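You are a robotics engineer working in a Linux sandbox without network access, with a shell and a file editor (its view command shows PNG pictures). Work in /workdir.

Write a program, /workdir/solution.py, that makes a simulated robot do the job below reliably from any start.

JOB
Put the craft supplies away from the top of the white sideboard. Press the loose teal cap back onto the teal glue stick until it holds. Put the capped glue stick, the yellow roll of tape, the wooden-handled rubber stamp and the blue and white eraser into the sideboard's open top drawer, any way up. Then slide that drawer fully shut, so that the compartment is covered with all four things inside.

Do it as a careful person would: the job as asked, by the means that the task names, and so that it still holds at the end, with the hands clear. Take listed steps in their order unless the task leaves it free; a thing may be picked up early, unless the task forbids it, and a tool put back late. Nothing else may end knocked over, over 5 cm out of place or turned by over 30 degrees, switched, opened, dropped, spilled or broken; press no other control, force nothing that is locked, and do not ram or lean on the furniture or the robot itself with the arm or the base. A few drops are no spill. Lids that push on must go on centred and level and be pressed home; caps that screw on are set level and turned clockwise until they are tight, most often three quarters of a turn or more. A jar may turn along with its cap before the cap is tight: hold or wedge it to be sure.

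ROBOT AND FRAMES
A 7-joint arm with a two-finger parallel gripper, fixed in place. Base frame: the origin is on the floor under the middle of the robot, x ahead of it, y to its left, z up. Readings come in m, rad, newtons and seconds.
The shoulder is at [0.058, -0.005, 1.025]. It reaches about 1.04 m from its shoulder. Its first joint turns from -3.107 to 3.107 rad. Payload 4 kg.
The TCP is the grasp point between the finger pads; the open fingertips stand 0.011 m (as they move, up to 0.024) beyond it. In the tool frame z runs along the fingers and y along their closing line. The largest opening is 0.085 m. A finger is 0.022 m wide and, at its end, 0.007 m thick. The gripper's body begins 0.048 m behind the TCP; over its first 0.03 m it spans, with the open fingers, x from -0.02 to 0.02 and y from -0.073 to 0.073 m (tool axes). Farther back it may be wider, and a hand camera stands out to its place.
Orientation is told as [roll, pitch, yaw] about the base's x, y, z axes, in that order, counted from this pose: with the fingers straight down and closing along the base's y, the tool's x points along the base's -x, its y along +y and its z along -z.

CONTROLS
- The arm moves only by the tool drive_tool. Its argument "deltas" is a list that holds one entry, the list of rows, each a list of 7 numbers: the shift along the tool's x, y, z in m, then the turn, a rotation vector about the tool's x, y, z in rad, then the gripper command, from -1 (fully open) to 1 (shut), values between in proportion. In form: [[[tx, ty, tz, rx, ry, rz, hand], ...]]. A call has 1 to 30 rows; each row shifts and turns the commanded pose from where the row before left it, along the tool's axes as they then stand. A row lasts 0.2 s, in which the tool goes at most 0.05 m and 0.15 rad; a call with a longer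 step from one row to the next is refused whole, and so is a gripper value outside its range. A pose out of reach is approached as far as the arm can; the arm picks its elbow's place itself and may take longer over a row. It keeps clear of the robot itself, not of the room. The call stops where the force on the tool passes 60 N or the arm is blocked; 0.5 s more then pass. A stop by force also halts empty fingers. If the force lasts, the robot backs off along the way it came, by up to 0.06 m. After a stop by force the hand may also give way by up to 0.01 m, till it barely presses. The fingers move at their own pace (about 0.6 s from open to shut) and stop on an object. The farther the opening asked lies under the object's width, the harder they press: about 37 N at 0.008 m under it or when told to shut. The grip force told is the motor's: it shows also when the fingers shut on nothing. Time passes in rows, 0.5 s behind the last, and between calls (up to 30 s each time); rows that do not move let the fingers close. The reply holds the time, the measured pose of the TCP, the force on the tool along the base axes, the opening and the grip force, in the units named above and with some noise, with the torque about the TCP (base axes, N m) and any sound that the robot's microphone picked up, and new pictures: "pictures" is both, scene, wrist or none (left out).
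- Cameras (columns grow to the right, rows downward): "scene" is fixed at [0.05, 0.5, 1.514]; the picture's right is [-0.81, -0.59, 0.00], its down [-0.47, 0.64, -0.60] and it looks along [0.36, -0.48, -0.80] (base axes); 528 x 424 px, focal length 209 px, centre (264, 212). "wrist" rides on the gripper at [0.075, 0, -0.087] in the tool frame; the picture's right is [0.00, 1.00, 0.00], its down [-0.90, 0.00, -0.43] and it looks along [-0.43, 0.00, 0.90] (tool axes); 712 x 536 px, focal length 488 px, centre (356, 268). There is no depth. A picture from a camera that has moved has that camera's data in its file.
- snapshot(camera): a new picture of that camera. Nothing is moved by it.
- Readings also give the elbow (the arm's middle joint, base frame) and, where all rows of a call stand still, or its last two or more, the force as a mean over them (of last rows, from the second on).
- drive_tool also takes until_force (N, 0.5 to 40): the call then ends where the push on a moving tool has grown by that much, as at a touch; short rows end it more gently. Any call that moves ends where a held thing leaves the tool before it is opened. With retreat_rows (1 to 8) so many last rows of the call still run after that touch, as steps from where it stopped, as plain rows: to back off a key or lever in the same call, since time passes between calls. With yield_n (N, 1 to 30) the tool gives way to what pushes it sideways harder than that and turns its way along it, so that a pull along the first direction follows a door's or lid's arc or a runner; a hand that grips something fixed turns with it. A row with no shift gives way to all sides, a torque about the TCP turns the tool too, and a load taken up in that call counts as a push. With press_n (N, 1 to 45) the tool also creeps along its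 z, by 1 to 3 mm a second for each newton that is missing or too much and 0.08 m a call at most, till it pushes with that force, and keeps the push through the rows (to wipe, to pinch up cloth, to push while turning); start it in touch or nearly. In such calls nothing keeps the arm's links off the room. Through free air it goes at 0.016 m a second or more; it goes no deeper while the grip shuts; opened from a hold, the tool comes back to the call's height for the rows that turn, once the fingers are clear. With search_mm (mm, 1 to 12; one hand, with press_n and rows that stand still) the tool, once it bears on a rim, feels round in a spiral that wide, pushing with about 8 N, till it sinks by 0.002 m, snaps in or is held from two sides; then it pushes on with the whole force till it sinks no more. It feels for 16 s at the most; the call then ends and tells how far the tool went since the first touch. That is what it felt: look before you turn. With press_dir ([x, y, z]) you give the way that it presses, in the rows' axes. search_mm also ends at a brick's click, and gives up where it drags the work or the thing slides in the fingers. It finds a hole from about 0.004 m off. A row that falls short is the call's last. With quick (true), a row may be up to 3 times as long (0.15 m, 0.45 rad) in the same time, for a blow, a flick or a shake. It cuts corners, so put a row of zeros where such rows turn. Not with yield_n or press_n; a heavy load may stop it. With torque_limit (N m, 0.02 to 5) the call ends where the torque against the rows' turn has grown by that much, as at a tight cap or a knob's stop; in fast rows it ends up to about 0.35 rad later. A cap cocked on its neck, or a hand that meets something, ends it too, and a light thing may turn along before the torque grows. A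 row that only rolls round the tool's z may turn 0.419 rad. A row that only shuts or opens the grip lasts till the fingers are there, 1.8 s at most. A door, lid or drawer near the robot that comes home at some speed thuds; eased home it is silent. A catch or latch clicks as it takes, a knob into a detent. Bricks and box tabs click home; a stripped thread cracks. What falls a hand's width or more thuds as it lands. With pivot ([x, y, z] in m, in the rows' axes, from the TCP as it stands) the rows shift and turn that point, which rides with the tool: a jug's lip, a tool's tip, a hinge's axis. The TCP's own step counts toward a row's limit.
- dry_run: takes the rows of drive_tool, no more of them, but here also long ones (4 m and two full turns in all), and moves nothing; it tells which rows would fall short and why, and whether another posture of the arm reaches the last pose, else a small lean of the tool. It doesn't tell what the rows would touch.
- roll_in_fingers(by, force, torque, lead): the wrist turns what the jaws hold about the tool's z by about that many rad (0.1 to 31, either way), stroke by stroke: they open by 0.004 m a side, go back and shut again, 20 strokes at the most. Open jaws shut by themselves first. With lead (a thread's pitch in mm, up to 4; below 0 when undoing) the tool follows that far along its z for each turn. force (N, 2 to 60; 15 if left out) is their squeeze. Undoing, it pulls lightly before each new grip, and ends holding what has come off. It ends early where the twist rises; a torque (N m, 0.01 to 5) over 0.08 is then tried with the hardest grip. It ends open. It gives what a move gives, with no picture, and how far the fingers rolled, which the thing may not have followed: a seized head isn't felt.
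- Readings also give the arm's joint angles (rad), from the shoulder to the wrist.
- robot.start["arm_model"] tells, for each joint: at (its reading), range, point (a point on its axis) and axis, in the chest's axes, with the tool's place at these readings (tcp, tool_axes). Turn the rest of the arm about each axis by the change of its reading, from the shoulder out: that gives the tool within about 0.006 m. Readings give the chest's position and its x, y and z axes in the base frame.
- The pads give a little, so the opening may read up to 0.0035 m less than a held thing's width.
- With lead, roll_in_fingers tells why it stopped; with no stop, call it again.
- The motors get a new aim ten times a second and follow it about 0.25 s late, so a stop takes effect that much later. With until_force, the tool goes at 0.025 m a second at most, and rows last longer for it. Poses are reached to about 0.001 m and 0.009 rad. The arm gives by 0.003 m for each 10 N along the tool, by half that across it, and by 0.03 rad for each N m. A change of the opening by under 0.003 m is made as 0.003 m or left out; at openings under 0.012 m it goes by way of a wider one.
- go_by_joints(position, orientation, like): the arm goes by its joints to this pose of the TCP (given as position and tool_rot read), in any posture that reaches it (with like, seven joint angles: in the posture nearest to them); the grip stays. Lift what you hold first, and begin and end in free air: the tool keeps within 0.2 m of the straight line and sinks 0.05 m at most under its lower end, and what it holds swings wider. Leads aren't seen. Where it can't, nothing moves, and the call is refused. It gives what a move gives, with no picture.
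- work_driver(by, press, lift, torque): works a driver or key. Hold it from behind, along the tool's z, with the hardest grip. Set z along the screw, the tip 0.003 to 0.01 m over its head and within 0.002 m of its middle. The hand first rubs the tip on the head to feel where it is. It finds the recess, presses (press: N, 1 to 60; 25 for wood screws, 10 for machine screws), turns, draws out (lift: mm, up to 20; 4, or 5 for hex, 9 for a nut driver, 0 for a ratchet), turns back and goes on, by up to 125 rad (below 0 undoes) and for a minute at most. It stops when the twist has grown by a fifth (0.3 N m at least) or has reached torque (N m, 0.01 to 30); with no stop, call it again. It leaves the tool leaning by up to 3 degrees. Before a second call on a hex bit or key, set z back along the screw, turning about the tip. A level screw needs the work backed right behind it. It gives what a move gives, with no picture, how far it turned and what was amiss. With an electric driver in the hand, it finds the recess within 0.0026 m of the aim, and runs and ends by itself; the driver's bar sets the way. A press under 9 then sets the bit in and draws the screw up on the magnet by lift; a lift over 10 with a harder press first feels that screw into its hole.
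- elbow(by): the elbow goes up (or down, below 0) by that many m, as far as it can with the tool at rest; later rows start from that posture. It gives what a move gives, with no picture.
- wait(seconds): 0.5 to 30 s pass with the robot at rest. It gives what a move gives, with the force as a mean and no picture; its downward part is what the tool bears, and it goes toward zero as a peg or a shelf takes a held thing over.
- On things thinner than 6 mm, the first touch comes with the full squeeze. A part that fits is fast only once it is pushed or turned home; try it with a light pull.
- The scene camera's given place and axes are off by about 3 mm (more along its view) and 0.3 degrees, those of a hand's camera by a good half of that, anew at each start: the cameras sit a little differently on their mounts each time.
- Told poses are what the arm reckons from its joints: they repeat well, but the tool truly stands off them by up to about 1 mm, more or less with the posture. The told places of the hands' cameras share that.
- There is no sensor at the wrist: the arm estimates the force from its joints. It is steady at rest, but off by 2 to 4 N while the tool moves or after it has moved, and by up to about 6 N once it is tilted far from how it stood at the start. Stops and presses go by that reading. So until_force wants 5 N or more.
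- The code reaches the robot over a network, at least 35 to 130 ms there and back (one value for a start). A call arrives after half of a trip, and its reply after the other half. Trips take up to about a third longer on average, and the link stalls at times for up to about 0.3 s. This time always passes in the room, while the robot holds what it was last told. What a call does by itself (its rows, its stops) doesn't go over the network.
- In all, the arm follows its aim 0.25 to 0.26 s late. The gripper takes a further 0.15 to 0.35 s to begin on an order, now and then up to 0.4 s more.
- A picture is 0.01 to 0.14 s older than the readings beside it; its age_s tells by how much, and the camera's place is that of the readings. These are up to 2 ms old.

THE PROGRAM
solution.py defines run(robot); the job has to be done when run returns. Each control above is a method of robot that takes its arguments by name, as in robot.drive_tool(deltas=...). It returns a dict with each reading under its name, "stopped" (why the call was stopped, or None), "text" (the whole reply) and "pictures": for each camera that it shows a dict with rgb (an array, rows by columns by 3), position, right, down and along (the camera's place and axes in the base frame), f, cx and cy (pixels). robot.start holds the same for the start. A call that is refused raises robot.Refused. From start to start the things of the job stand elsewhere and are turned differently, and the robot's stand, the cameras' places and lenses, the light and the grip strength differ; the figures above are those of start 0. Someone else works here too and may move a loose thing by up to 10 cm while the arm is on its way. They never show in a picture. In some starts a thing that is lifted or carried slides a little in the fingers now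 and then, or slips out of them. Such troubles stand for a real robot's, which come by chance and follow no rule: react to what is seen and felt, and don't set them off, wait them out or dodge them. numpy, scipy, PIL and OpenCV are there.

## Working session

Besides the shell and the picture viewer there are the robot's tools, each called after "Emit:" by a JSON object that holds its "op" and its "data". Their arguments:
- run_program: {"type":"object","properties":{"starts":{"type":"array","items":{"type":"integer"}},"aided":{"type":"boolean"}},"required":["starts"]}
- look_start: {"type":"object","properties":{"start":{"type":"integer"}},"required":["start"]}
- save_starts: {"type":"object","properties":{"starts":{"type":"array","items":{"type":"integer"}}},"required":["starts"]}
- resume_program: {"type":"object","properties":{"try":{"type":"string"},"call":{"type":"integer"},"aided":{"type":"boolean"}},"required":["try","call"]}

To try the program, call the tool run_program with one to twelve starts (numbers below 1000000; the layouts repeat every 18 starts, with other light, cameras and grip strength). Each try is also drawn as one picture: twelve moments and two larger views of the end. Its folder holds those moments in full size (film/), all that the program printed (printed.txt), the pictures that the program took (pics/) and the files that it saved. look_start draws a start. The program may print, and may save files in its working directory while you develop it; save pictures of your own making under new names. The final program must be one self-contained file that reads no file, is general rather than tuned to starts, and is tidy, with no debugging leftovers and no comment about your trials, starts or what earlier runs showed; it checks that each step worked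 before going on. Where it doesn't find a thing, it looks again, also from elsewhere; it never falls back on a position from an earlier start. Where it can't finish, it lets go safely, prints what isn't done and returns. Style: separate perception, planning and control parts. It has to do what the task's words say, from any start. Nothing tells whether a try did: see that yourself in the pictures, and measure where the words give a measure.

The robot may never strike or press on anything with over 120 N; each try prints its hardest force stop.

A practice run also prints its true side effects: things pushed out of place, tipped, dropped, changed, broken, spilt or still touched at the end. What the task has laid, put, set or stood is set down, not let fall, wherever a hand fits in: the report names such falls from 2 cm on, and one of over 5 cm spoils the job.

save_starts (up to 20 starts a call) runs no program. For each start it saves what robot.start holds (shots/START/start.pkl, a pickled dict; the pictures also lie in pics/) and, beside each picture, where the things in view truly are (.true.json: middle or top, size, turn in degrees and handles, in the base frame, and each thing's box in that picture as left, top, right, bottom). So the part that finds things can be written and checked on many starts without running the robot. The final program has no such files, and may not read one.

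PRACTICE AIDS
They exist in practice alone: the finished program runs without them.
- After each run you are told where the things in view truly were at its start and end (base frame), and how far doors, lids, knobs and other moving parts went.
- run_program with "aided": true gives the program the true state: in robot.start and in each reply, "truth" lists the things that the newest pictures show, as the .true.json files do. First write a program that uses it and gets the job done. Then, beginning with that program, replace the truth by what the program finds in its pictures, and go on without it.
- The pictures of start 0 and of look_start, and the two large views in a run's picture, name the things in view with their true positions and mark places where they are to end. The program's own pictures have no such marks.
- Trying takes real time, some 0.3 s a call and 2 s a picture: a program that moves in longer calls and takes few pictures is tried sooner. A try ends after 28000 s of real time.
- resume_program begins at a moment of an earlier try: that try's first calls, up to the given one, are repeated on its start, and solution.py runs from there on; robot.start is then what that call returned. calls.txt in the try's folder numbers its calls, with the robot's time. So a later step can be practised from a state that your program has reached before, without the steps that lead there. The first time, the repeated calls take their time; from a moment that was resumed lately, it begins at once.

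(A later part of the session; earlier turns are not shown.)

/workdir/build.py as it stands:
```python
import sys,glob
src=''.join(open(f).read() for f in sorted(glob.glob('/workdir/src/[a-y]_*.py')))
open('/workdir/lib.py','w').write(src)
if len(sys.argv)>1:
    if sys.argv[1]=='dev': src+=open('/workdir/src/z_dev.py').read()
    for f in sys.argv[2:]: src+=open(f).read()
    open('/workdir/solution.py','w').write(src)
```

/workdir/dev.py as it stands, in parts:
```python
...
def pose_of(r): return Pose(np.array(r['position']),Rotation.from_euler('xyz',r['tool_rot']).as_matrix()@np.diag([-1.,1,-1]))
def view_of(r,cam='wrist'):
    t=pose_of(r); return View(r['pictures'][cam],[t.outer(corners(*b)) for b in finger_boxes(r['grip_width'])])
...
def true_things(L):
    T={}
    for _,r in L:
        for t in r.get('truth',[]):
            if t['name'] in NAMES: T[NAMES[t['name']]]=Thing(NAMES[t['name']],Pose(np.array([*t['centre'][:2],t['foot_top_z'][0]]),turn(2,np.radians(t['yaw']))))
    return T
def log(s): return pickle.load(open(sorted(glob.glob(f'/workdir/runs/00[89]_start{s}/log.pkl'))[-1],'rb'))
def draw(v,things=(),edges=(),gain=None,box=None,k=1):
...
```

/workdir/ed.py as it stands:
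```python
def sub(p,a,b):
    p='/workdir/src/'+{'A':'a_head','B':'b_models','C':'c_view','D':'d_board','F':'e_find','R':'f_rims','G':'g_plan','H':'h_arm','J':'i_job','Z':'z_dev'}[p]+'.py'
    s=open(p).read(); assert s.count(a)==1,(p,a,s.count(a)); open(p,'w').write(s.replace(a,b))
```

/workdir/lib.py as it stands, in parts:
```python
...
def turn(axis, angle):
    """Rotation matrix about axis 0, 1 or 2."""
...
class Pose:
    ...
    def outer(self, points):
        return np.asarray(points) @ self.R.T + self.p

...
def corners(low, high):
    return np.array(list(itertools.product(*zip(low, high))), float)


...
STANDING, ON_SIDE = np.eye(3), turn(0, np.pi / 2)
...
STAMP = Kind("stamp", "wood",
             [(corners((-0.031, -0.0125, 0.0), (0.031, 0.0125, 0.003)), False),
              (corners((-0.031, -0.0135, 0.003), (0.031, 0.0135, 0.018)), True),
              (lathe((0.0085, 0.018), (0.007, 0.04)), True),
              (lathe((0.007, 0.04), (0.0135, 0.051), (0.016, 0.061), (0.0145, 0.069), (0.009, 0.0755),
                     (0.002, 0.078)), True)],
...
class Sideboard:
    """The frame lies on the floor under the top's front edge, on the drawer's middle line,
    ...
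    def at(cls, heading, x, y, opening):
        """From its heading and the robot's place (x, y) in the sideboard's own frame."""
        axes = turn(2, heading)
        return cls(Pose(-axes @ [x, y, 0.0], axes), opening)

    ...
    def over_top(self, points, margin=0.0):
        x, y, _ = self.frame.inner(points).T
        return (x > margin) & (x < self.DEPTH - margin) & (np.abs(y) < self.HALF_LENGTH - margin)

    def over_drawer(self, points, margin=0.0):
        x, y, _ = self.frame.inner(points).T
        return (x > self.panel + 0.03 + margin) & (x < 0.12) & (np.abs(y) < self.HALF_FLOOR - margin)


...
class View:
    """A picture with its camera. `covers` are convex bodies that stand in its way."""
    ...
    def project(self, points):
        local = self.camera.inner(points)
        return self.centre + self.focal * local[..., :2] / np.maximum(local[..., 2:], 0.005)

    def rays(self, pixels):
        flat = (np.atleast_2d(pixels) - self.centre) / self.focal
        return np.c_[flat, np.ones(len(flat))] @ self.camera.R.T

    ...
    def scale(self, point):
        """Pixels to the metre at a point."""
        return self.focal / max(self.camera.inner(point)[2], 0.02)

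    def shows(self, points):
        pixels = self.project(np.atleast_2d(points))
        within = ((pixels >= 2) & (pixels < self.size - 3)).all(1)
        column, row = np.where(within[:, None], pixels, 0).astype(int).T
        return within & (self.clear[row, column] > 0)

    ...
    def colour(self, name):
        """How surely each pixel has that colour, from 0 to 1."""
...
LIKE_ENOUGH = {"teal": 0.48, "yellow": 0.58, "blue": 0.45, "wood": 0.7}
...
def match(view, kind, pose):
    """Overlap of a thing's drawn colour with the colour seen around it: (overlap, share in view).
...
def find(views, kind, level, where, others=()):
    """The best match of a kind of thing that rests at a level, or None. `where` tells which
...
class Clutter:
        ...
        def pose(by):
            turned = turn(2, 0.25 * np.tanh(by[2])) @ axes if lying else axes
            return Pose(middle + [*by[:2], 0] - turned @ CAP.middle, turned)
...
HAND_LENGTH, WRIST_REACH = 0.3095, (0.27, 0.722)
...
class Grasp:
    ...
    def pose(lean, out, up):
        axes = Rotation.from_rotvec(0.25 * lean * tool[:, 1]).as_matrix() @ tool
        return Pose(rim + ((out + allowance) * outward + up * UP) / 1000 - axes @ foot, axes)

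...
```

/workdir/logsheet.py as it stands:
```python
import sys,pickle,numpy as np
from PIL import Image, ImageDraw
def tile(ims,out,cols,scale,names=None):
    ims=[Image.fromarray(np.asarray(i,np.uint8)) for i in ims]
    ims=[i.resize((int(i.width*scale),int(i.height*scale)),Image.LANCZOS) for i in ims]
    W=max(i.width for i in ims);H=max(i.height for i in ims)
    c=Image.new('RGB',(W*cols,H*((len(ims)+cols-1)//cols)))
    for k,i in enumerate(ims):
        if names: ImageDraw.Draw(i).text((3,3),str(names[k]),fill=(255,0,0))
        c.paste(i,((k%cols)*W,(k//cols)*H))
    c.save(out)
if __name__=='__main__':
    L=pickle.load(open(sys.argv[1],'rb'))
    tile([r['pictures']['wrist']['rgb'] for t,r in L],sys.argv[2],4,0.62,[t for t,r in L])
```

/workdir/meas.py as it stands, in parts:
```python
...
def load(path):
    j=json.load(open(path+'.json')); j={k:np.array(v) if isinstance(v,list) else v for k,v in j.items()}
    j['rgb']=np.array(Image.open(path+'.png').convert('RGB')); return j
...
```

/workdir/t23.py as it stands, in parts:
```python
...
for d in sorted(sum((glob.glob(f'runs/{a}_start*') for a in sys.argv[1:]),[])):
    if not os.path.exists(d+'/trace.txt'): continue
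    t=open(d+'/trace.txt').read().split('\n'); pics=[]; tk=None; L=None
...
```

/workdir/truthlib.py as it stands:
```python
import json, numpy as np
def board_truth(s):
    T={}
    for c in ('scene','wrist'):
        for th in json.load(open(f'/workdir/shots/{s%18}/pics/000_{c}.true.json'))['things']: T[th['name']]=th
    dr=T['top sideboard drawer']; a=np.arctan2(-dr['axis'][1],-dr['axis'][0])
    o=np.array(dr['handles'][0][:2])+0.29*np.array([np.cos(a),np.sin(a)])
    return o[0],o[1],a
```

View /workdir/v/a.png

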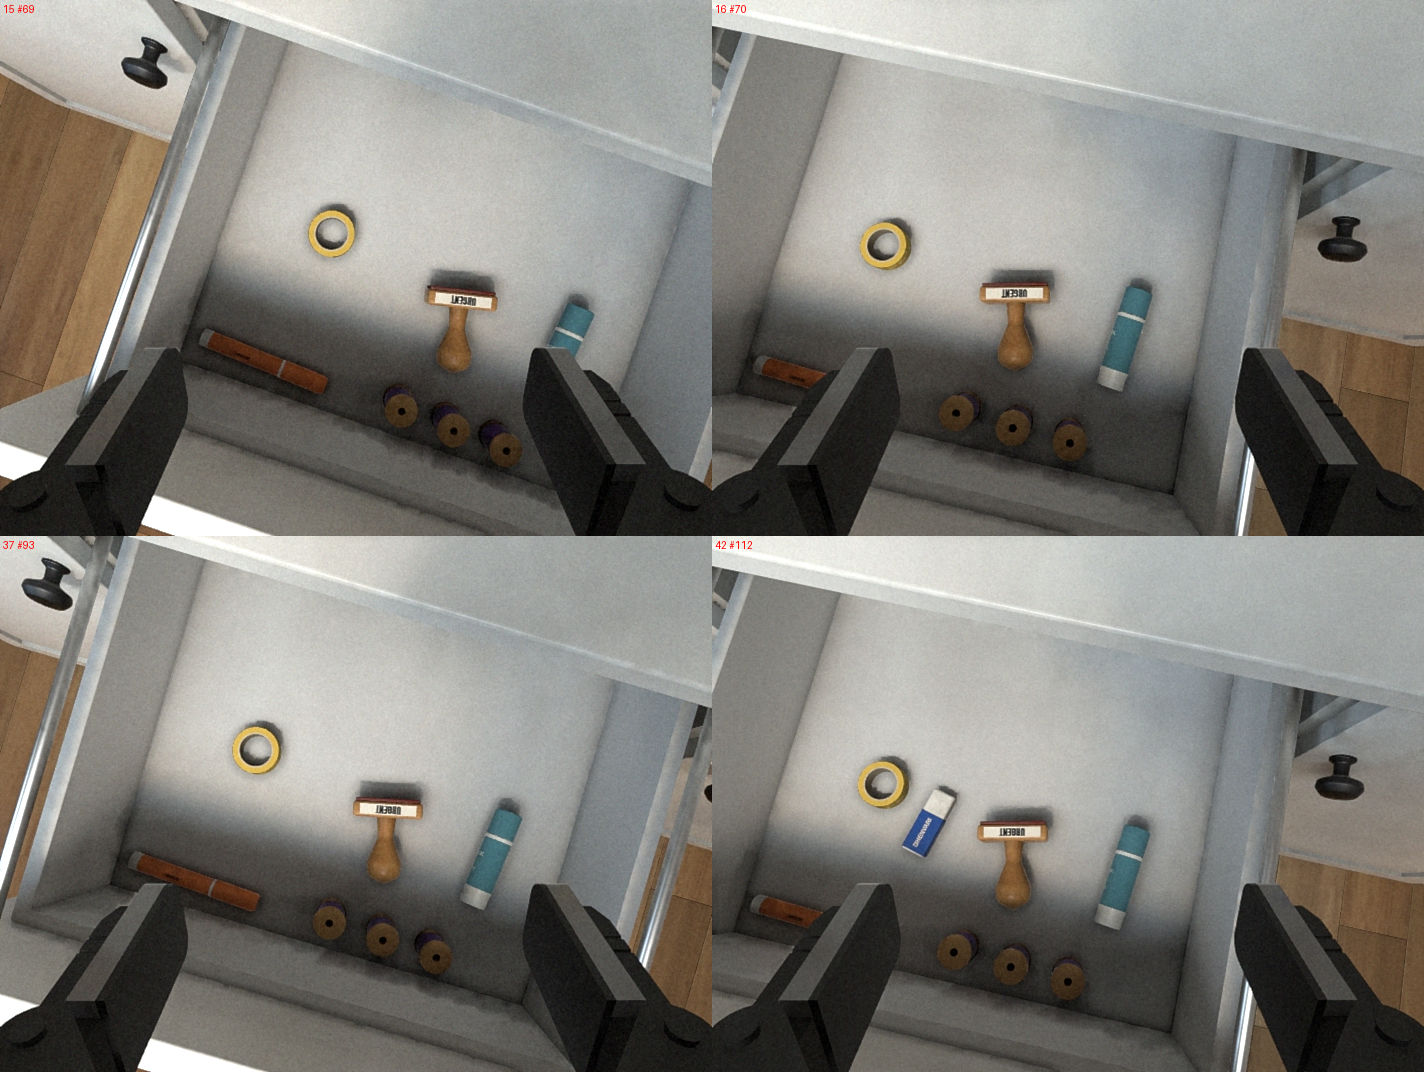

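```bash
cd /workdir && cat > t24.py <<'E'
from dev import *
ims=[];lab=[]
for d in sorted(glob.glob('runs/031_start*')):
    L=pickle.load(open(d+'/log.pkl','rb'))
    k=0
    for n,r in L[1:]:
        t=[t for t in r.get('truth',[]) if t['name']=='rubber stamp']
        if not t or 'wrist' not in r['pictures']: continue
        v=view_of(r); c=np.array(t[0]['centre'])
        if np.linalg.norm(c-v.camera.p)<0.3 and v.shows(c)[0] and k<2 and c[2]>0.8:
            x,y=v.project(c).astype(int); h=int(v.scale(c)*0.06)
            ims.append(cv2.resize(draw(v,box=(x-h,y-h,x+h,y+h)),(260,260))); 
            e=turn(2,np.radians(t[0]['yaw'])).T@(v.camera.p-c)
            lab.append(f"{d[-2:]} ey{e[1]:+.2f}"); k+=1
tile(ims,'v/a.png',6,1,lab)
L=pickle.load(open('runs/031_start19/log.pkl','rb'))
V=[view_of(L[i][1]) for i in (15,16)]
lib.LIKE_ENOUGH['wood']=0.1
b=Sideboard.at(0.786,-0.637,-0.271,0.28)
t=find(V,STAMP,b.FLOOR,b.over_drawer); print(t.middle,t.likeness,t.pose.R[2])
E
python t24.py
```

```text
[0.1962 0.5295 0.5994] 0.6267169356561288 [-0.9463  0.     -0.3233]
```

View /workdir/v/a.png

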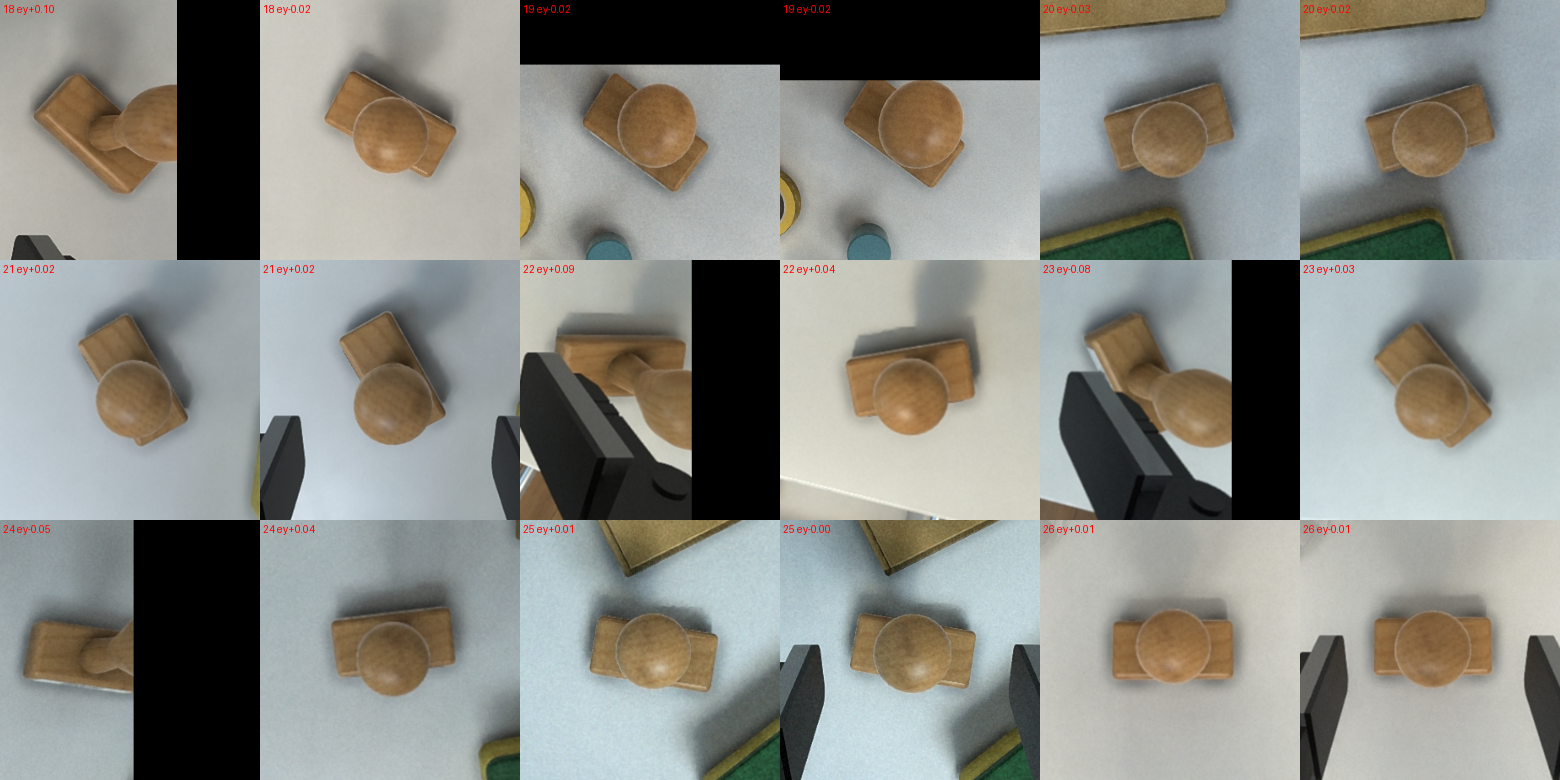

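```bash
cd /workdir && python - <<'E'
from ed import sub
sub('B','''              (corners((-0.031, -0.0135, 0.003), (0.031, 0.0135, 0.018)), True),
''','''              (corners((-0.031, -0.0135, 0.003), (0.031, 0.0135, 0.018)), True),
              (corners((-0.025, -0.0137, 0.005), (0.025, -0.0135, 0.016)), False),
''')
sub('B','''             [(STANDING, np.pi), (turn(0, 1.52), 2 * np.pi), (turn(1, 1.9), 2 * np.pi)],''',
'''             [(axes, 2 * np.pi) for axes in (STANDING, turn(0, 1.52), turn(0, -1.52), turn(1, 1.9))],''')
E
python build.py; cat > t25.py <<'E'
from dev import *
L=pickle.load(open('runs/031_start19/log.pkl','rb'))
lib.LIKE_ENOUGH['wood']=0.1
b=Sideboard.at(0.786,-0.637,-0.271,0.28)
ims=[]
for ii in ((15,16),(35,36),(37,38),(41,42)):
    V=[view_of(L[i][1]) for i in ii]
    t0=time.time(); t=find(V,STAMP,b.FLOOR,b.over_drawer); print(t.middle,t.likeness,t.pose.R[2],time.time()-t0)
    x,y=V[0].project(t.middle).astype(int)
    ims.append(draw(V[0],[t],box=(x-70,y-70,x+70,y+70),k=3))
    ims.append(cv2.resize(np.dstack([V[0].colour('wood')[y-70:y+70,x-70:x+70]*255]*3).astype(np.uint8),(420,420)))
tile(ims,'v/a.png',4,1,['']*8)
E
python t25.py
```

```text
[0.1959 0.5297 0.5913] 0.6951392649625985 [ 0.     -0.9987  0.0508] 0.2386469841003418
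[0.1967 0.5298 0.5913] 0.6836778084241683 [ 0.     -0.9987  0.0508] 0.2927882671356201
[0.196  0.5303 0.5913] 0.6949373039871458 [ 0.     -0.9987  0.0508] 0.2509756088256836
[0.196  0.5295 0.5913] 0.6903513551996282 [ 0.     -0.9987  0.0508] 0.23784089088439941
```

View /workdir/v/a.png

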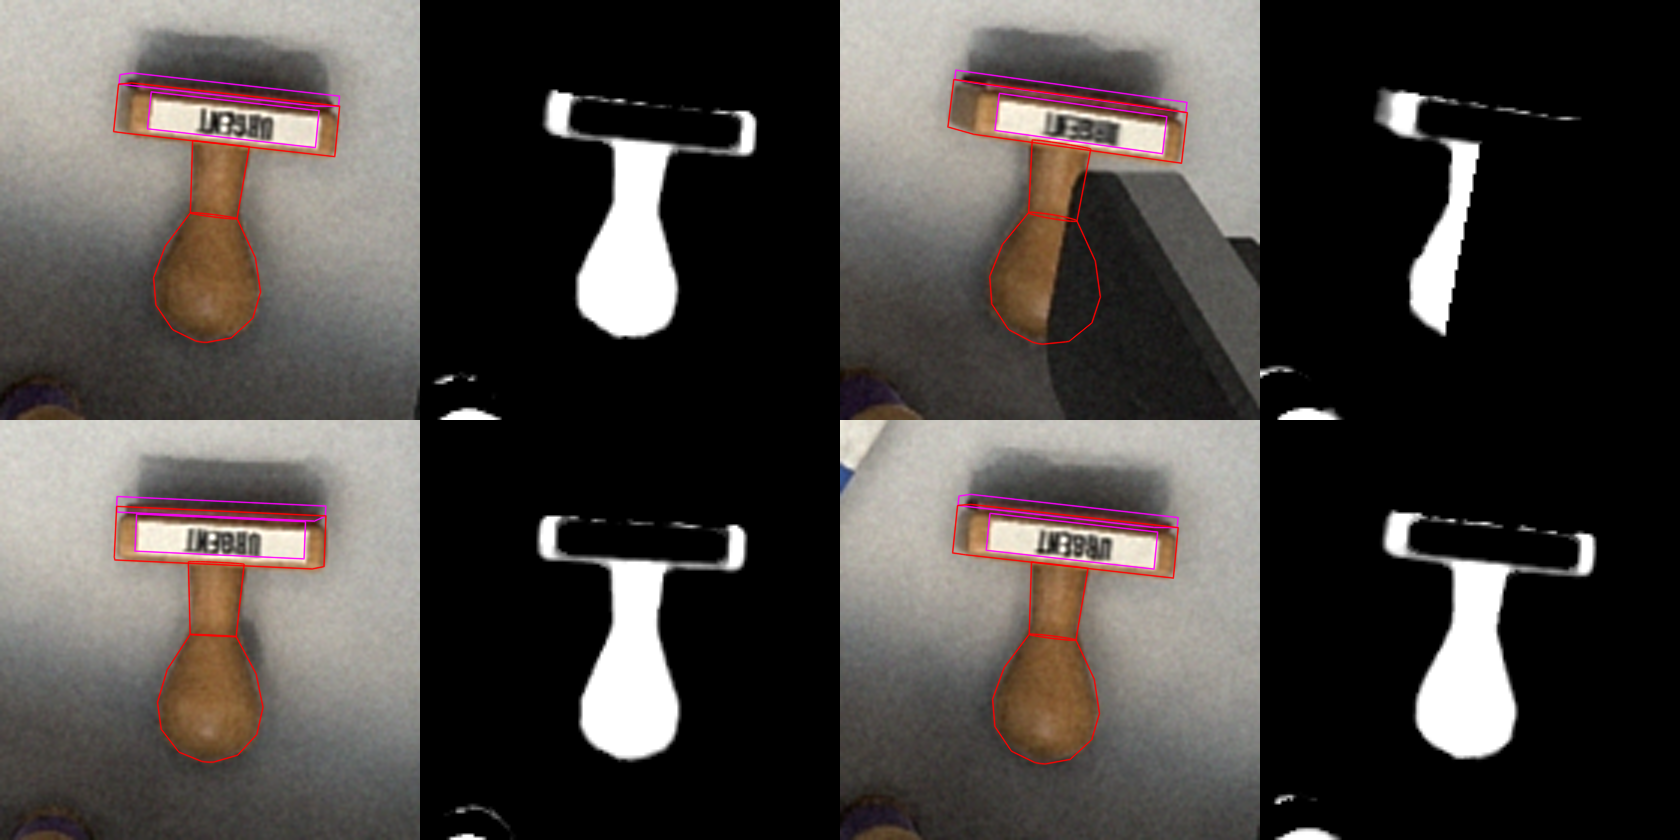

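```bash
cd /workdir && python - <<'E'
from ed import sub
sub('B','''(corners((-0.031, -0.0125, 0.0), (0.031, 0.0125, 0.003)), False),
              (corners((-0.031, -0.0135, 0.003), (0.031, 0.0135, 0.018)), True),
              (corners((-0.025, -0.0137, 0.005), (0.025, -0.0135, 0.016)), False),
''','''(corners((-0.031, -0.0125, 0.0), (0.031, 0.0125, 0.004)), False),
              (corners((-0.031, -0.0135, 0.004), (0.031, 0.0135, 0.018)), True),
              (corners((-0.025, -0.0137, 0.004), (0.025, -0.0135, 0.0175)), False),
''')
E
python build.py; python t25.py; cat > t26.py <<'E'
from dev import *
import re
lib.LIKE_ENOUGH['wood']=0.1
for d in sorted(glob.glob('runs/031_start*')):
    L=pickle.load(open(d+'/log.pkl','rb')); tr=open(d+'/trace.txt').read()
    b=Sideboard.at(*eval(re.findall(r'<board (\[[^\]]*\])',tr)[-1]))
    i0=int(re.findall(r'PIC(\d+)',tr[:tr.index('=find <cap')])[-1])
    V=[view_of(L[i][1]) for i in (i0-2,i0-1,i0,1)]
    t=find(V,STAMP,b.TOP,lambda p:b.over_top(p,-.02)); T=true_things(L[:i0+1])[STAMP]
    f=find(V,STAMP,b.TOP,lambda p:b.over_top(p,-.02) and np.linalg.norm(p-T.middle)>.06)
    i1=int(re.findall(r'PIC(\d+)',tr[tr.index('>check_drawer'):])[0])
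    V=[view_of(L[i][1]) for i in (i1,i1+1)]
    t2=find(V,STAMP,b.FLOOR,b.over_drawer); 
    f2=find(V,STAMP,b.FLOOR,lambda p:b.over_drawer(p) and np.linalg.norm(p-t2.middle)>.05)
    print(d[-2:],'top %.2f err %.4f up %.2f false %.2f | drawer %.2f up %.2f false %.2f'%(t.likeness,np.linalg.norm(t.middle-T.middle),t.pose.R[2,2],f.likeness if f else 0,t2.likeness,t2.pose.R[2,2],f2.likeness if f2 else 0))
E
python t26.py
```

```text
[0.1952 0.5299 0.5994] 0.6469270721549812 [-0.9463  0.     -0.3233] 0.23934149742126465
[0.1963 0.5299 0.5994] 0.6807460900089221 [-0.9463  0.     -0.3233] 0.29093480110168457
[0.1963 0.5309 0.5913] 0.7540223170619754 [ 0.     -0.9987  0.0508] 0.284900426864624
[0.1967 0.5304 0.5913] 0.7496528767600641 [ 0.     -0.9987  0.0508] 0.24397015571594238
18 top 0.89 err 0.0009 up 1.00 false 0.37 | drawer 0.90 up 1.00 false 0.41
19 top 0.87 err 0.0015 up 1.00 false 0.39 | drawer 0.75 up 0.05 false 0.41
20 top 0.86 err 0.0004 up 1.00 false 0.33 | drawer 0.90 up 1.00 false 0.44
21 top 0.89 err 0.0013 up 1.00 false 0.35 | drawer 0.91 up 1.00 false 0.42
22 top 0.89 err 0.0006 up 1.00 false 0.37 | drawer 0.92 up 1.00 false 0.44
23 top 0.85 err 0.0026 up 1.00 false 0.36 | drawer 0.86 up 1.00 false 0.44
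24 top 0.86 err 0.0018 up 1.00 false 0.48 | drawer 0.90 up 1.00 false 0.45
25 top 0.86 err 0.0016 up 1.00 false 0.30 | drawer 0.91 up 1.00 false 0.46
26 top 0.86 err 0.0015 up 1.00 false 0.64 | drawer 0.87 up 1.00 false 0.41
```

```bash
cd /workdir && python - <<'E'
from ed import sub
sub('F','''    for step, keep in ((0.005, 8), (0.0025, 4), (0.0012, 2), (0.0005, 2)):''','''    for step, keep in ((0.006, 20), (0.0025, 6), (0.0012, 3), (0.0005, 2)):''')
E
python build.py; python t25.py; cat > t27.py <<'E'
from dev import *
import re
lib.LIKE_ENOUGH['wood']=0.1
ims=[];lab=[]
for d in sorted(glob.glob('runs/031_start*')+glob.glob('runs/02[0-3]_start*')):
    try:
        L=pickle.load(open(d+'/log.pkl','rb')); tr=open(d+'/trace.txt').read()
        b=Sideboard.at(*eval(re.findall(r'<board (\[[^\]]*\])',tr)[-1]))
        i0=int(re.findall(r'PIC(\d+)',tr[:tr.index('=find <cap')])[-1])
        V=[view_of(L[i][1]) for i in (i0-2,i0-1,i0)]
        T=true_things(L[:i0+1])[STAMP]
    except Exception as e: continue
    t=find(V,STAMP,b.TOP,lambda p:b.over_top(p,-.02))
    f=find(V,STAMP,b.TOP,lambda p:b.over_top(p,-.02) and np.linalg.norm(p-T.middle)>.06)
    print(d[5:],'%.2f %.4f | %.2f'%(t.likeness,np.linalg.norm(t.middle-T.middle),f.likeness if f else 0),end=' ; ')
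    if f and f.likeness>.5:
        v=max(V,key=lambda v:match(v,STAMP,f.pose)[1]); x,y=v.project(f.middle).astype(int)
        ims.append(draw(v,[f],box=(x-100,y-100,x+100,y+100),k=2)); lab.append(d[5:]+' %.2f up%.1f'%(f.likeness,f.pose.R[2,2]))
tile(ims[:8],'v/a.png',4,1,lab[:8])
E
python t27.py
```

```text
[0.1962 0.5303 0.5913] 0.7496746274297056 [ 0.     -0.9987  0.0508] 0.39877772331237793
[0.1972 0.5304 0.5913] 0.7547678095131172 [ 0.     -0.9987  0.0508] 0.4363749027252197
[0.1961 0.5308 0.5913] 0.7571324661583381 [ 0.     -0.9987  0.0508] 0.40378475189208984
[0.1967 0.5302 0.5913] 0.7483863911321668 [ 0.     -0.9987  0.0508] 0.3828914165496826
020_start11 0.92 0.0020 | 0.55 ; 020_start13 0.90 0.0018 | 0.37 ; 020_start14 0.87 0.0022 | 0.40 ; 022_start12 0.86 0.0021 | 0.56 ; 022_start16 0.90 0.0004 | 0.44 ; 022_start17 0.91 0.0012 | 0.49 ; 022_start7 0.80 0.0021 | 0.44 ; 022_start8 0.88 0.0006 | 0.65 ; 022_start9 0.88 0.0031 | 0.49 ; 023_start10 0.88 0.0036 | 0.60 ; 023_start12 0.86 0.0023 | 0.53 ; 031_start18 0.90 0.0005 | 0.37 ; 031_start19 0.88 0.0019 | 0.38 ; 031_start20 0.86 0.0004 | 0.33 ; 031_start21 0.90 0.0015 | 0.35 ; 031_start22 0.90 0.0007 | 0.37 ; 031_start23 0.87 0.0024 | 0.38 ; 031_start24 0.86 0.0013 | 0.44 ; 031_start25 0.86 0.0013 | 0.34 ; 031_start26 0.86 0.0014 | 0.65 ; 
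```

View /workdir/v/a.png

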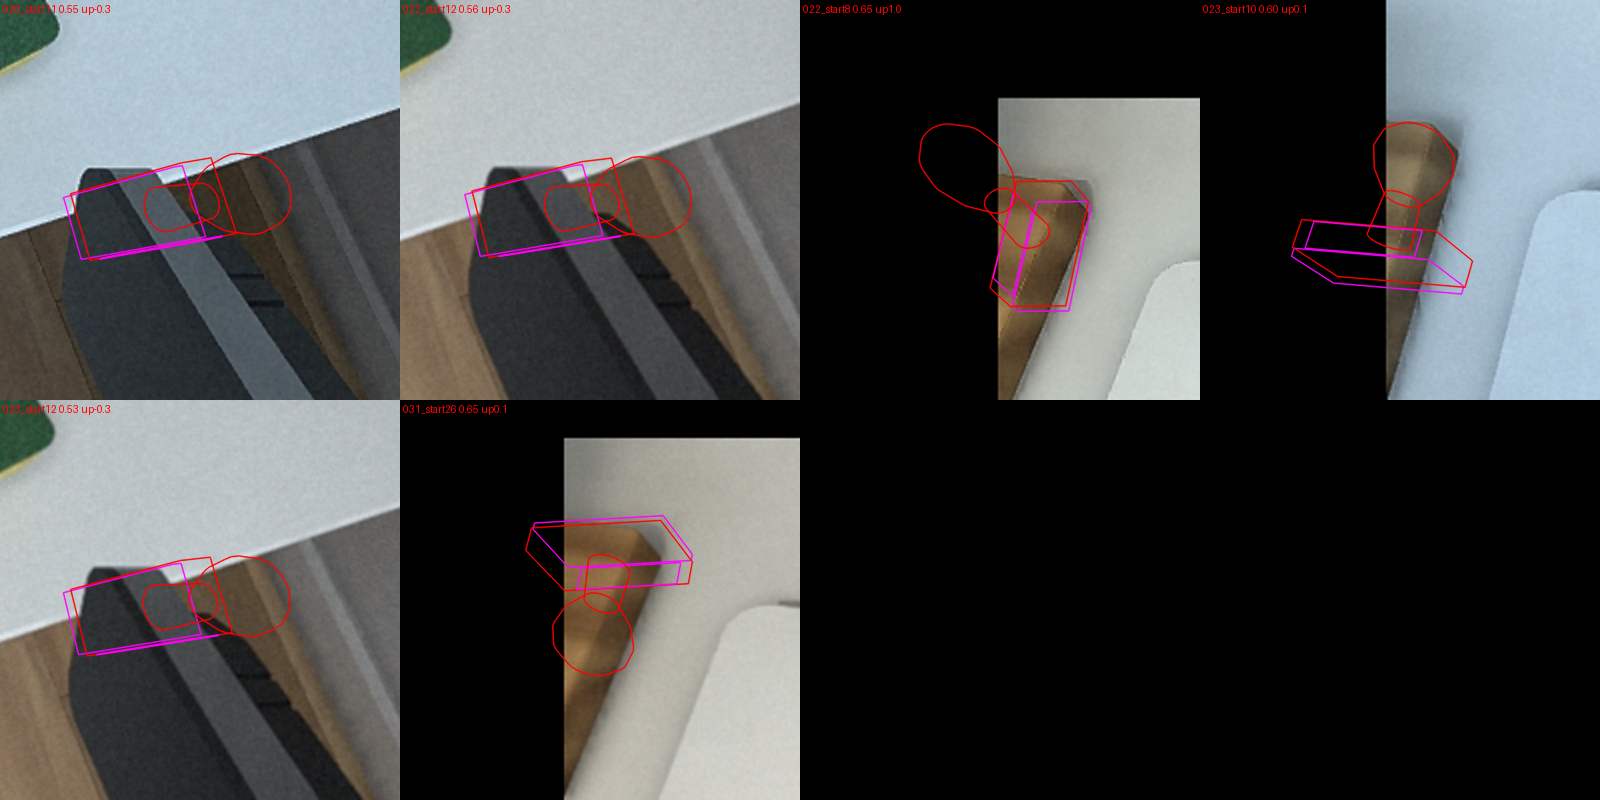

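```bash
cd /workdir && python - <<'E'
from ed import sub
sub('F','"wood": 0.7}','"wood": 0.68}')
E
python build.py; ls runs/031_start19/film; grep -l "robot's body\|leant" runs/*/trace.txt; python - <<'E'
import pickle,glob,numpy as np
for s in range(1008,1026):
    st=pickle.load(open(f'/workdir/shots/{s}/start.pkl','rb')); print(s%18,np.round(st['pictures']['scene']['position'],2),np.round(st['pictures']['scene']['along'],2),np.round(st['chest position'],2),end=' | ')
E
```

```text
00_0s.png
01_20s.png
02_41s.png
03_65s.png
04_83s.png
05_103s.png
06_134s.png
07_159s.png
08_192s.png
09_226s.png
10_269s.png
11_307s.png
runs/012_start6/trace.txt
runs/031_start19/trace.txt
0 [0.22 0.5  1.35] [ 0.65 -0.1  -0.76] [ 0.   -0.    1.02] | 1 [ 0.22 -0.5   1.35] [ 0.09  0.89 -0.45] [-0.    0.    1.02] | 2 [0.05 0.5  1.51] [ 0.5  -0.34 -0.8 ] [ 0.   -0.    1.02] | 3 [0.05 0.65 1.51] [ 0.27 -0.52 -0.81] [-0.   -0.    1.02] | 4 [0.05 0.5  1.35] [ 0.31 -0.79 -0.53] [ 0.   -0.    1.02] | 5 [ 0.05 -0.5   1.35] [-0.19  0.78 -0.6 ] [0.   0.   1.02] | 6 [ 0.05 -0.5   1.35] [ 0.12  0.92 -0.38] [-0.    0.    1.02] | 7 [ 0.22 -0.65  1.35] [ 0.31  0.89 -0.35] [ 0.   -0.    1.02] | 8 [0.05 0.65 1.51] [ 0.48 -0.54 -0.69] [0.   0.   1.02] | 9 [ 0.22 -0.65  1.35] [ 0.46  0.77 -0.44] [ 0.   -0.    1.02] | 10 [ 0.4  -0.5   1.51] [-0.37  0.72 -0.58] [ 0.   -0.    1.02] | 11 [ 0.05 -0.65  1.35] [ 0.52  0.61 -0.59] [-0.    0.    1.02] | 12 [0.05 0.5  1.35] [-0.1  -0.88 -0.46] [-0.    0.    1.02] | 13 [ 0.05 -0.65  1.35] [ 0.15  0.76 -0.64] [0.   0.   1.02] | 14 [0.05 0.5  1.35] [ 0.63 -0.42 -0.66] [-0.    0.    1.02] | 15 [0.4  0.65 1.51] [-0.28 -0.87 -0.4 ] [ 0.   -0.    1.02] | 16 [ 0.22 -0.65  1.35] [ 0.26  0.83 -0.5 ] [0.   0.   1.02] | 17 [0.4  0.5  1.51] [ 0.11 -0.93 -0.36] [-0.   -0.    1.02] |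 
```

View /workdir/runs/031_start19/film.png

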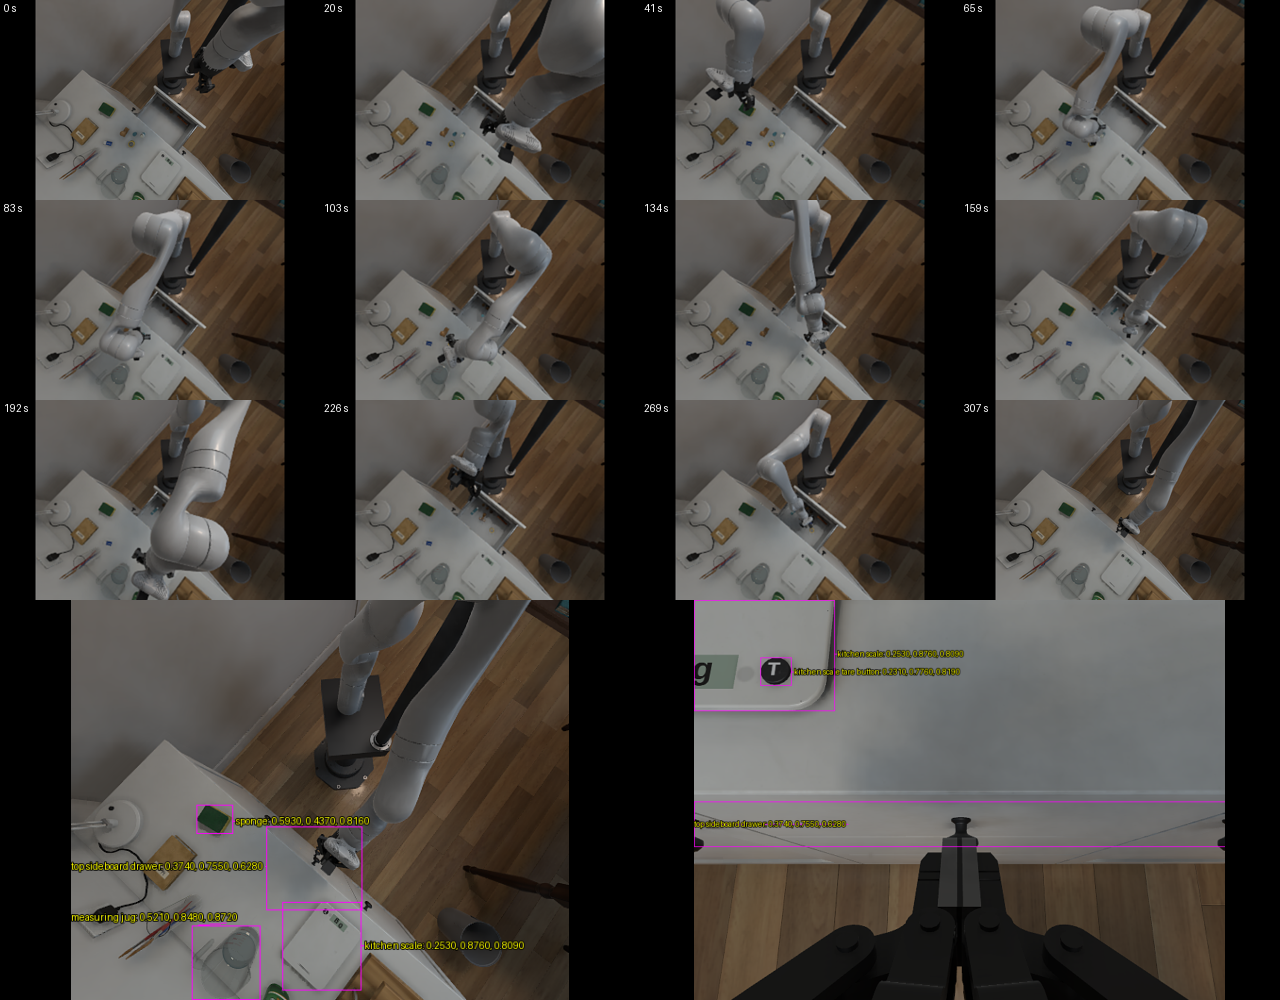

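```bash
cd /workdir && python - <<'E'
from dev import *
for d in ['012_start6','031_start19']:
    L=pickle.load(open(f'runs/{d}/log.pkl','rb')); st=L[0][1]
    print(d,np.round(st['pictures']['scene']['position'],3),np.round(st['pictures']['scene']['along'],2),st['position'],st['elbow'])
print(st.keys()); print(st['arm_model'])
for n,r in L[1:5]: print(n,r['position'],r['elbow'],pose_of(r).outer([0,0,-HAND_LENGTH]))
ims=[];lab=[]
for s in range(1008,1026):
    st=pickle.load(open(f'/workdir/shots/{s}/start.pkl','rb')); v=View(st['pictures']['scene']); 
    if v.camera.R[0,2]<0.15: ims.append(draw(v)); lab.append(f"{s} {np.round(v.camera.p,2)}")
v=View(L[0][1]['pictures']['scene']); ims.append(draw(v)); lab.append('19')
tile(ims[-9:],'v/a.png',3,1,lab[-9:])
E
grep -n "robot's body\|leant" runs/012_start6/trace.txt | cut -c1-300
```

```text
012_start6 [ 0.05  -0.5    1.354] [ 0.47  0.71 -0.52] [-0.0344, 0.3749, 1.1225] [0.0711, 0.0791, 1.4382]
031_start19 [0.22  0.5   1.514] [-0.01 -0.14 -0.99] [0.0624, 0.371, 1.1353] [0.0661, 0.0569, 1.4422]
dict_keys(['stopped', 'text', 'time', 'position', 'tool_rot', 'wrist_force', 'torque', 'grip_width', 'grasp_force', 'joint angles', 'elbow', 'chest position', 'chest axes', 'truth', 'pictures', 'arm_model'])
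{'at': [1.56818, 0.13509, 0.00838, 1.42646, -0.00087, 1.58057, 1.58144], 'range': [[-3.05433, 3.05433], [-2.19911, 2.19911], [-3.05433, 3.05433], [0.03491, 2.53073], [-3.05433, 3.05433], [-2.04204, 2.04204], [-3.05433, 3.05433]], 'point': [[0.06, 0.0, -0.1284], [0.0654, 0.0, 0.0], [0.0718, 0.0283, 0.2085], [0.0655, 0.0567, 0.4169], [0.0614, 0.2651, 0.4188], [0.0624, 0.3711, 0.4198], [0.0622, 0.371, 0.2524]], 'axis': [[0.0, 0.0, 1.0], [-1.0, 0.0026, 0.0], [-0.0003, -0.1346, -0.9909], [-0.9999, 0.0108, -0.0011], [-0.0108, -0.9999, -0.0093], [-0.9999, 0.0108, -0.0002], [-0.0002, 0.0006, 1.0]], 'slides': [False, False, False, False, False, False, False], 'tcp': [0.0623, 0.3709, 0.1103], 'tool_axes': [[-1.0, 0.0002, -0.0002], [0.0002, 1.0, -0.0006], [0.0002, -0.0006, -1.0]]}
2 [0.1612, 0.508, 1.134] [0.058, 0.0551, 1.4421] [0.0829 0.365  1.397 ]
3 [0.1644, 0.555, 1.1238] [0.049, 0.0959, 1.4338] [0.0824 0.4048 1.3817]
7 [0.1689, 0.5917, 1.151] [0.0421, 0.1221, 1.427] [0.0822 0.4333 1.4024]
11 [0.1846, 0.7305, 1.0953] [0.0433, 0.2381, 1.3711] [0.0854 0.5456 1.3228]
4:  #2 13 t3.0 p[-0.0595, 0.3771, 1.1246] w0.0853 F[0.5, 1.1, -0.2] q[1.5, 0.2, -0.4, 1.4, -0.0, 1.5, 1.0] STOP: the arm was blocked (arm near the robot's body); the commanded pose i  g0.0 
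181:  #76 7 t200.2 p[0.207, 0.5225, 0.8755] w0.0 F[-1.5, -0.7, 0.7] q[2.1, 0.7, 0.8, 2.1, -0.8, 0.0, 0.1] STOP: the arm was blocked (arm near the robot's body); the commanded pose i  g29.2 
182:!shut_drawer Stopped stopped in row 5: the arm was blocked (arm near the robot's body); the commanded pose is now the measured one
183:!run Stopped stopped in row 5: the arm was blocked (arm near the robot's body); the commanded pose is now the measured one
205:<run_path>.Stopped: stopped in row 5: the arm was blocked (arm near the robot's body); the commanded pose is now the measured one
```

View /workdir/v/a.png

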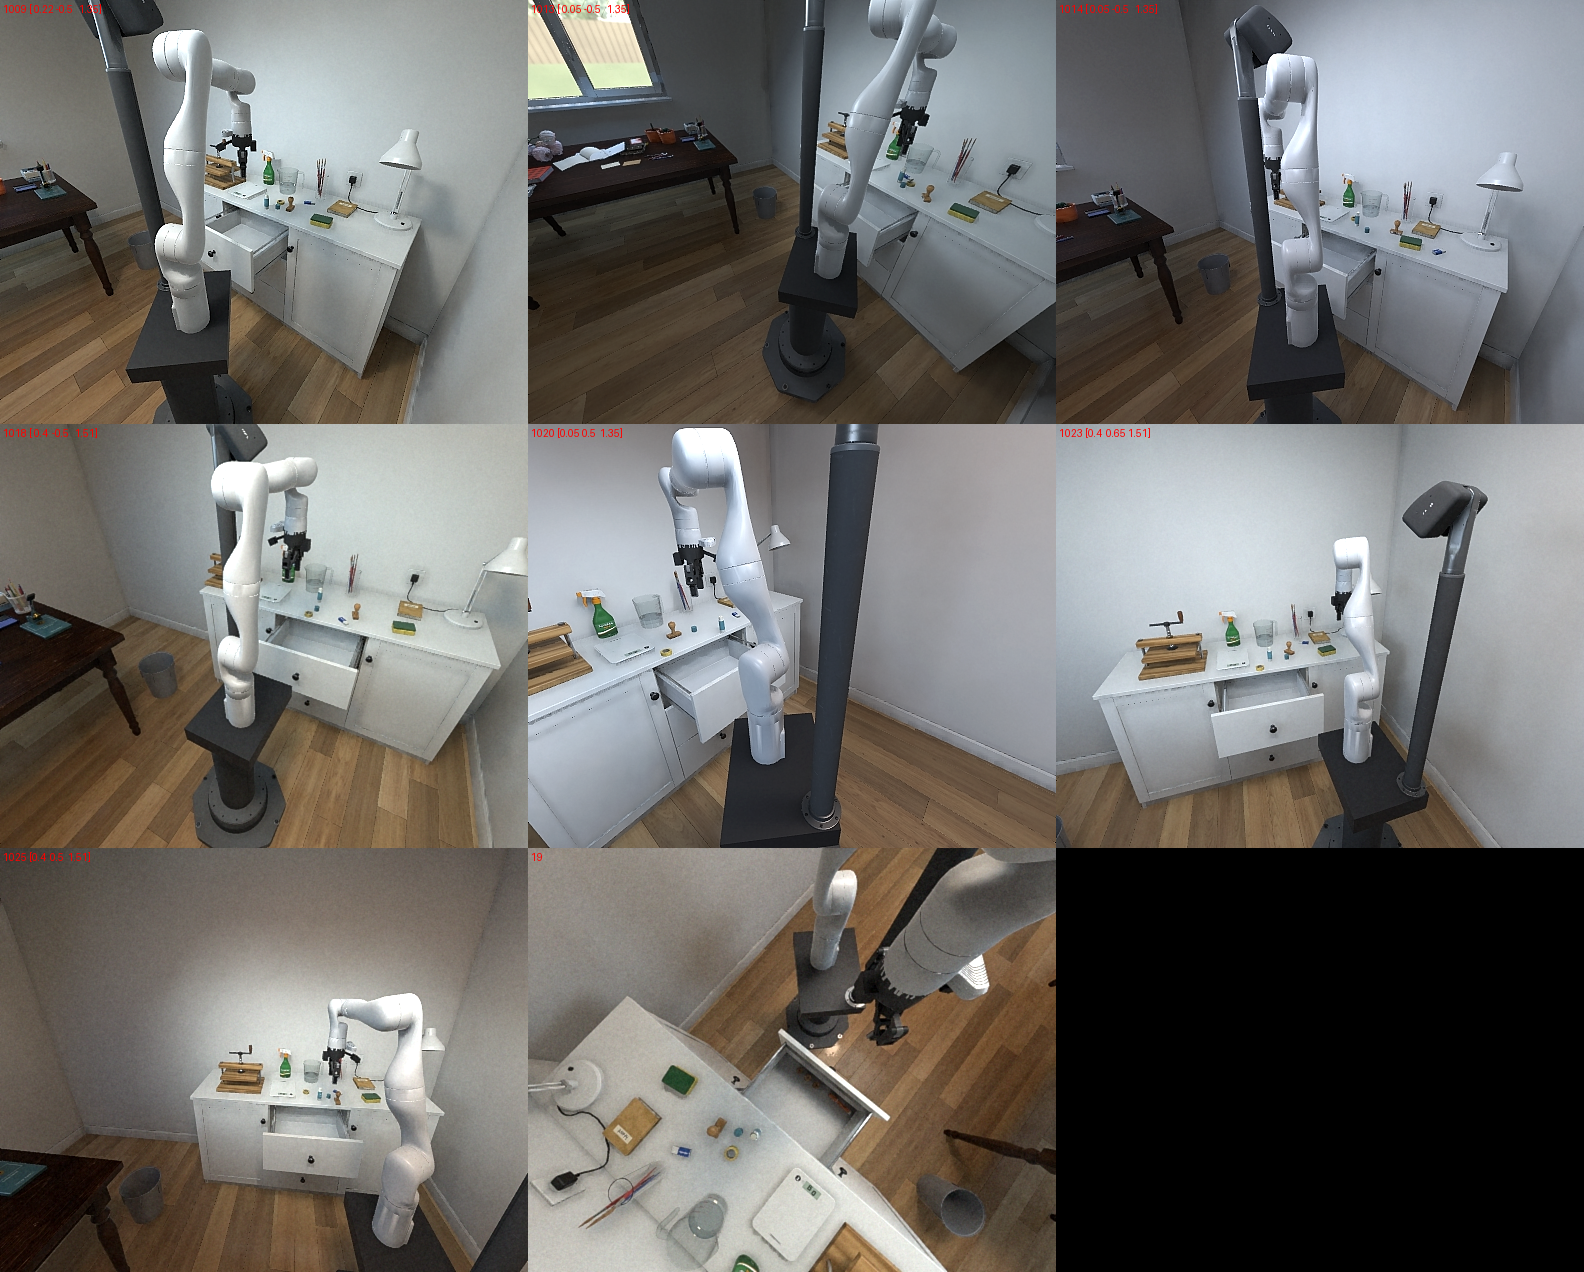

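```bash
cd /workdir && python - <<'E'
from dev import *
import re
V={s:View(pickle.load(open(f'/workdir/shots/{s}/start.pkl','rb'))['pictures']['scene']) for s in (1009,1014,1020,1023,1013,1018)}
def tri(obs):
    A=0;b=0
    for s,px in obs.items():
        r=V[s].rays(px)[0]; r/=np.linalg.norm(r); M=np.eye(3)-np.outer(r,r); A=A+M; b=b+M@V[s].camera.p
    p=np.linalg.solve(A,b); return p,[np.round(np.linalg.norm(V[s].project(p)-px),1) for s,px in obs.items()]
print('foot',tri({1023:(355,368),1014:(212,298),1009:(165,285),1020:(294,394)}))
print('top',tri({1023:(392,153),1014:(190,98),1009:(119,70),1020:(328,23),1013:(287,28)}))
print('head',tri({1023:(384,84),1014:(204,35)}))
print('corner',tri({1023:(350,95),1014:(232,48)}))
ims=[]
for s,box in ((1023,(300,30,460,190)),(1014,(130,0,290,160)),(1009,(70,0,230,160)),(1018,(160,0,320,160))):
    pts=np.array([[x,y,z] for x in (-.15,-.1,-.05,0) for y in (.18,) for z in (1.35,1.4,1.45,1.5,1.55)])
    ims.append(draw(V[s],edges=[pts],box=box,k=3))
tile(ims,'v/a.png',4,.85,['']*4)
E
```

```text
foot (array([-0.0634,  0.1818,  0.7211]), [np.float64(2.5), np.float64(2.7), np.float64(5.8), np.float64(3.7)])
top (array([-0.057 ,  0.169 ,  1.4053]), [np.float64(3.5), np.float64(1.1), np.float64(1.1), np.float64(3.8), np.float64(2.0)])
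head (array([-0.0084,  0.1618,  1.5389]), [np.float64(1.2), np.float64(1.2)])
corner (array([0.057 , 0.1491, 1.5155]), [np.float64(0.6), np.float64(0.6)])
```

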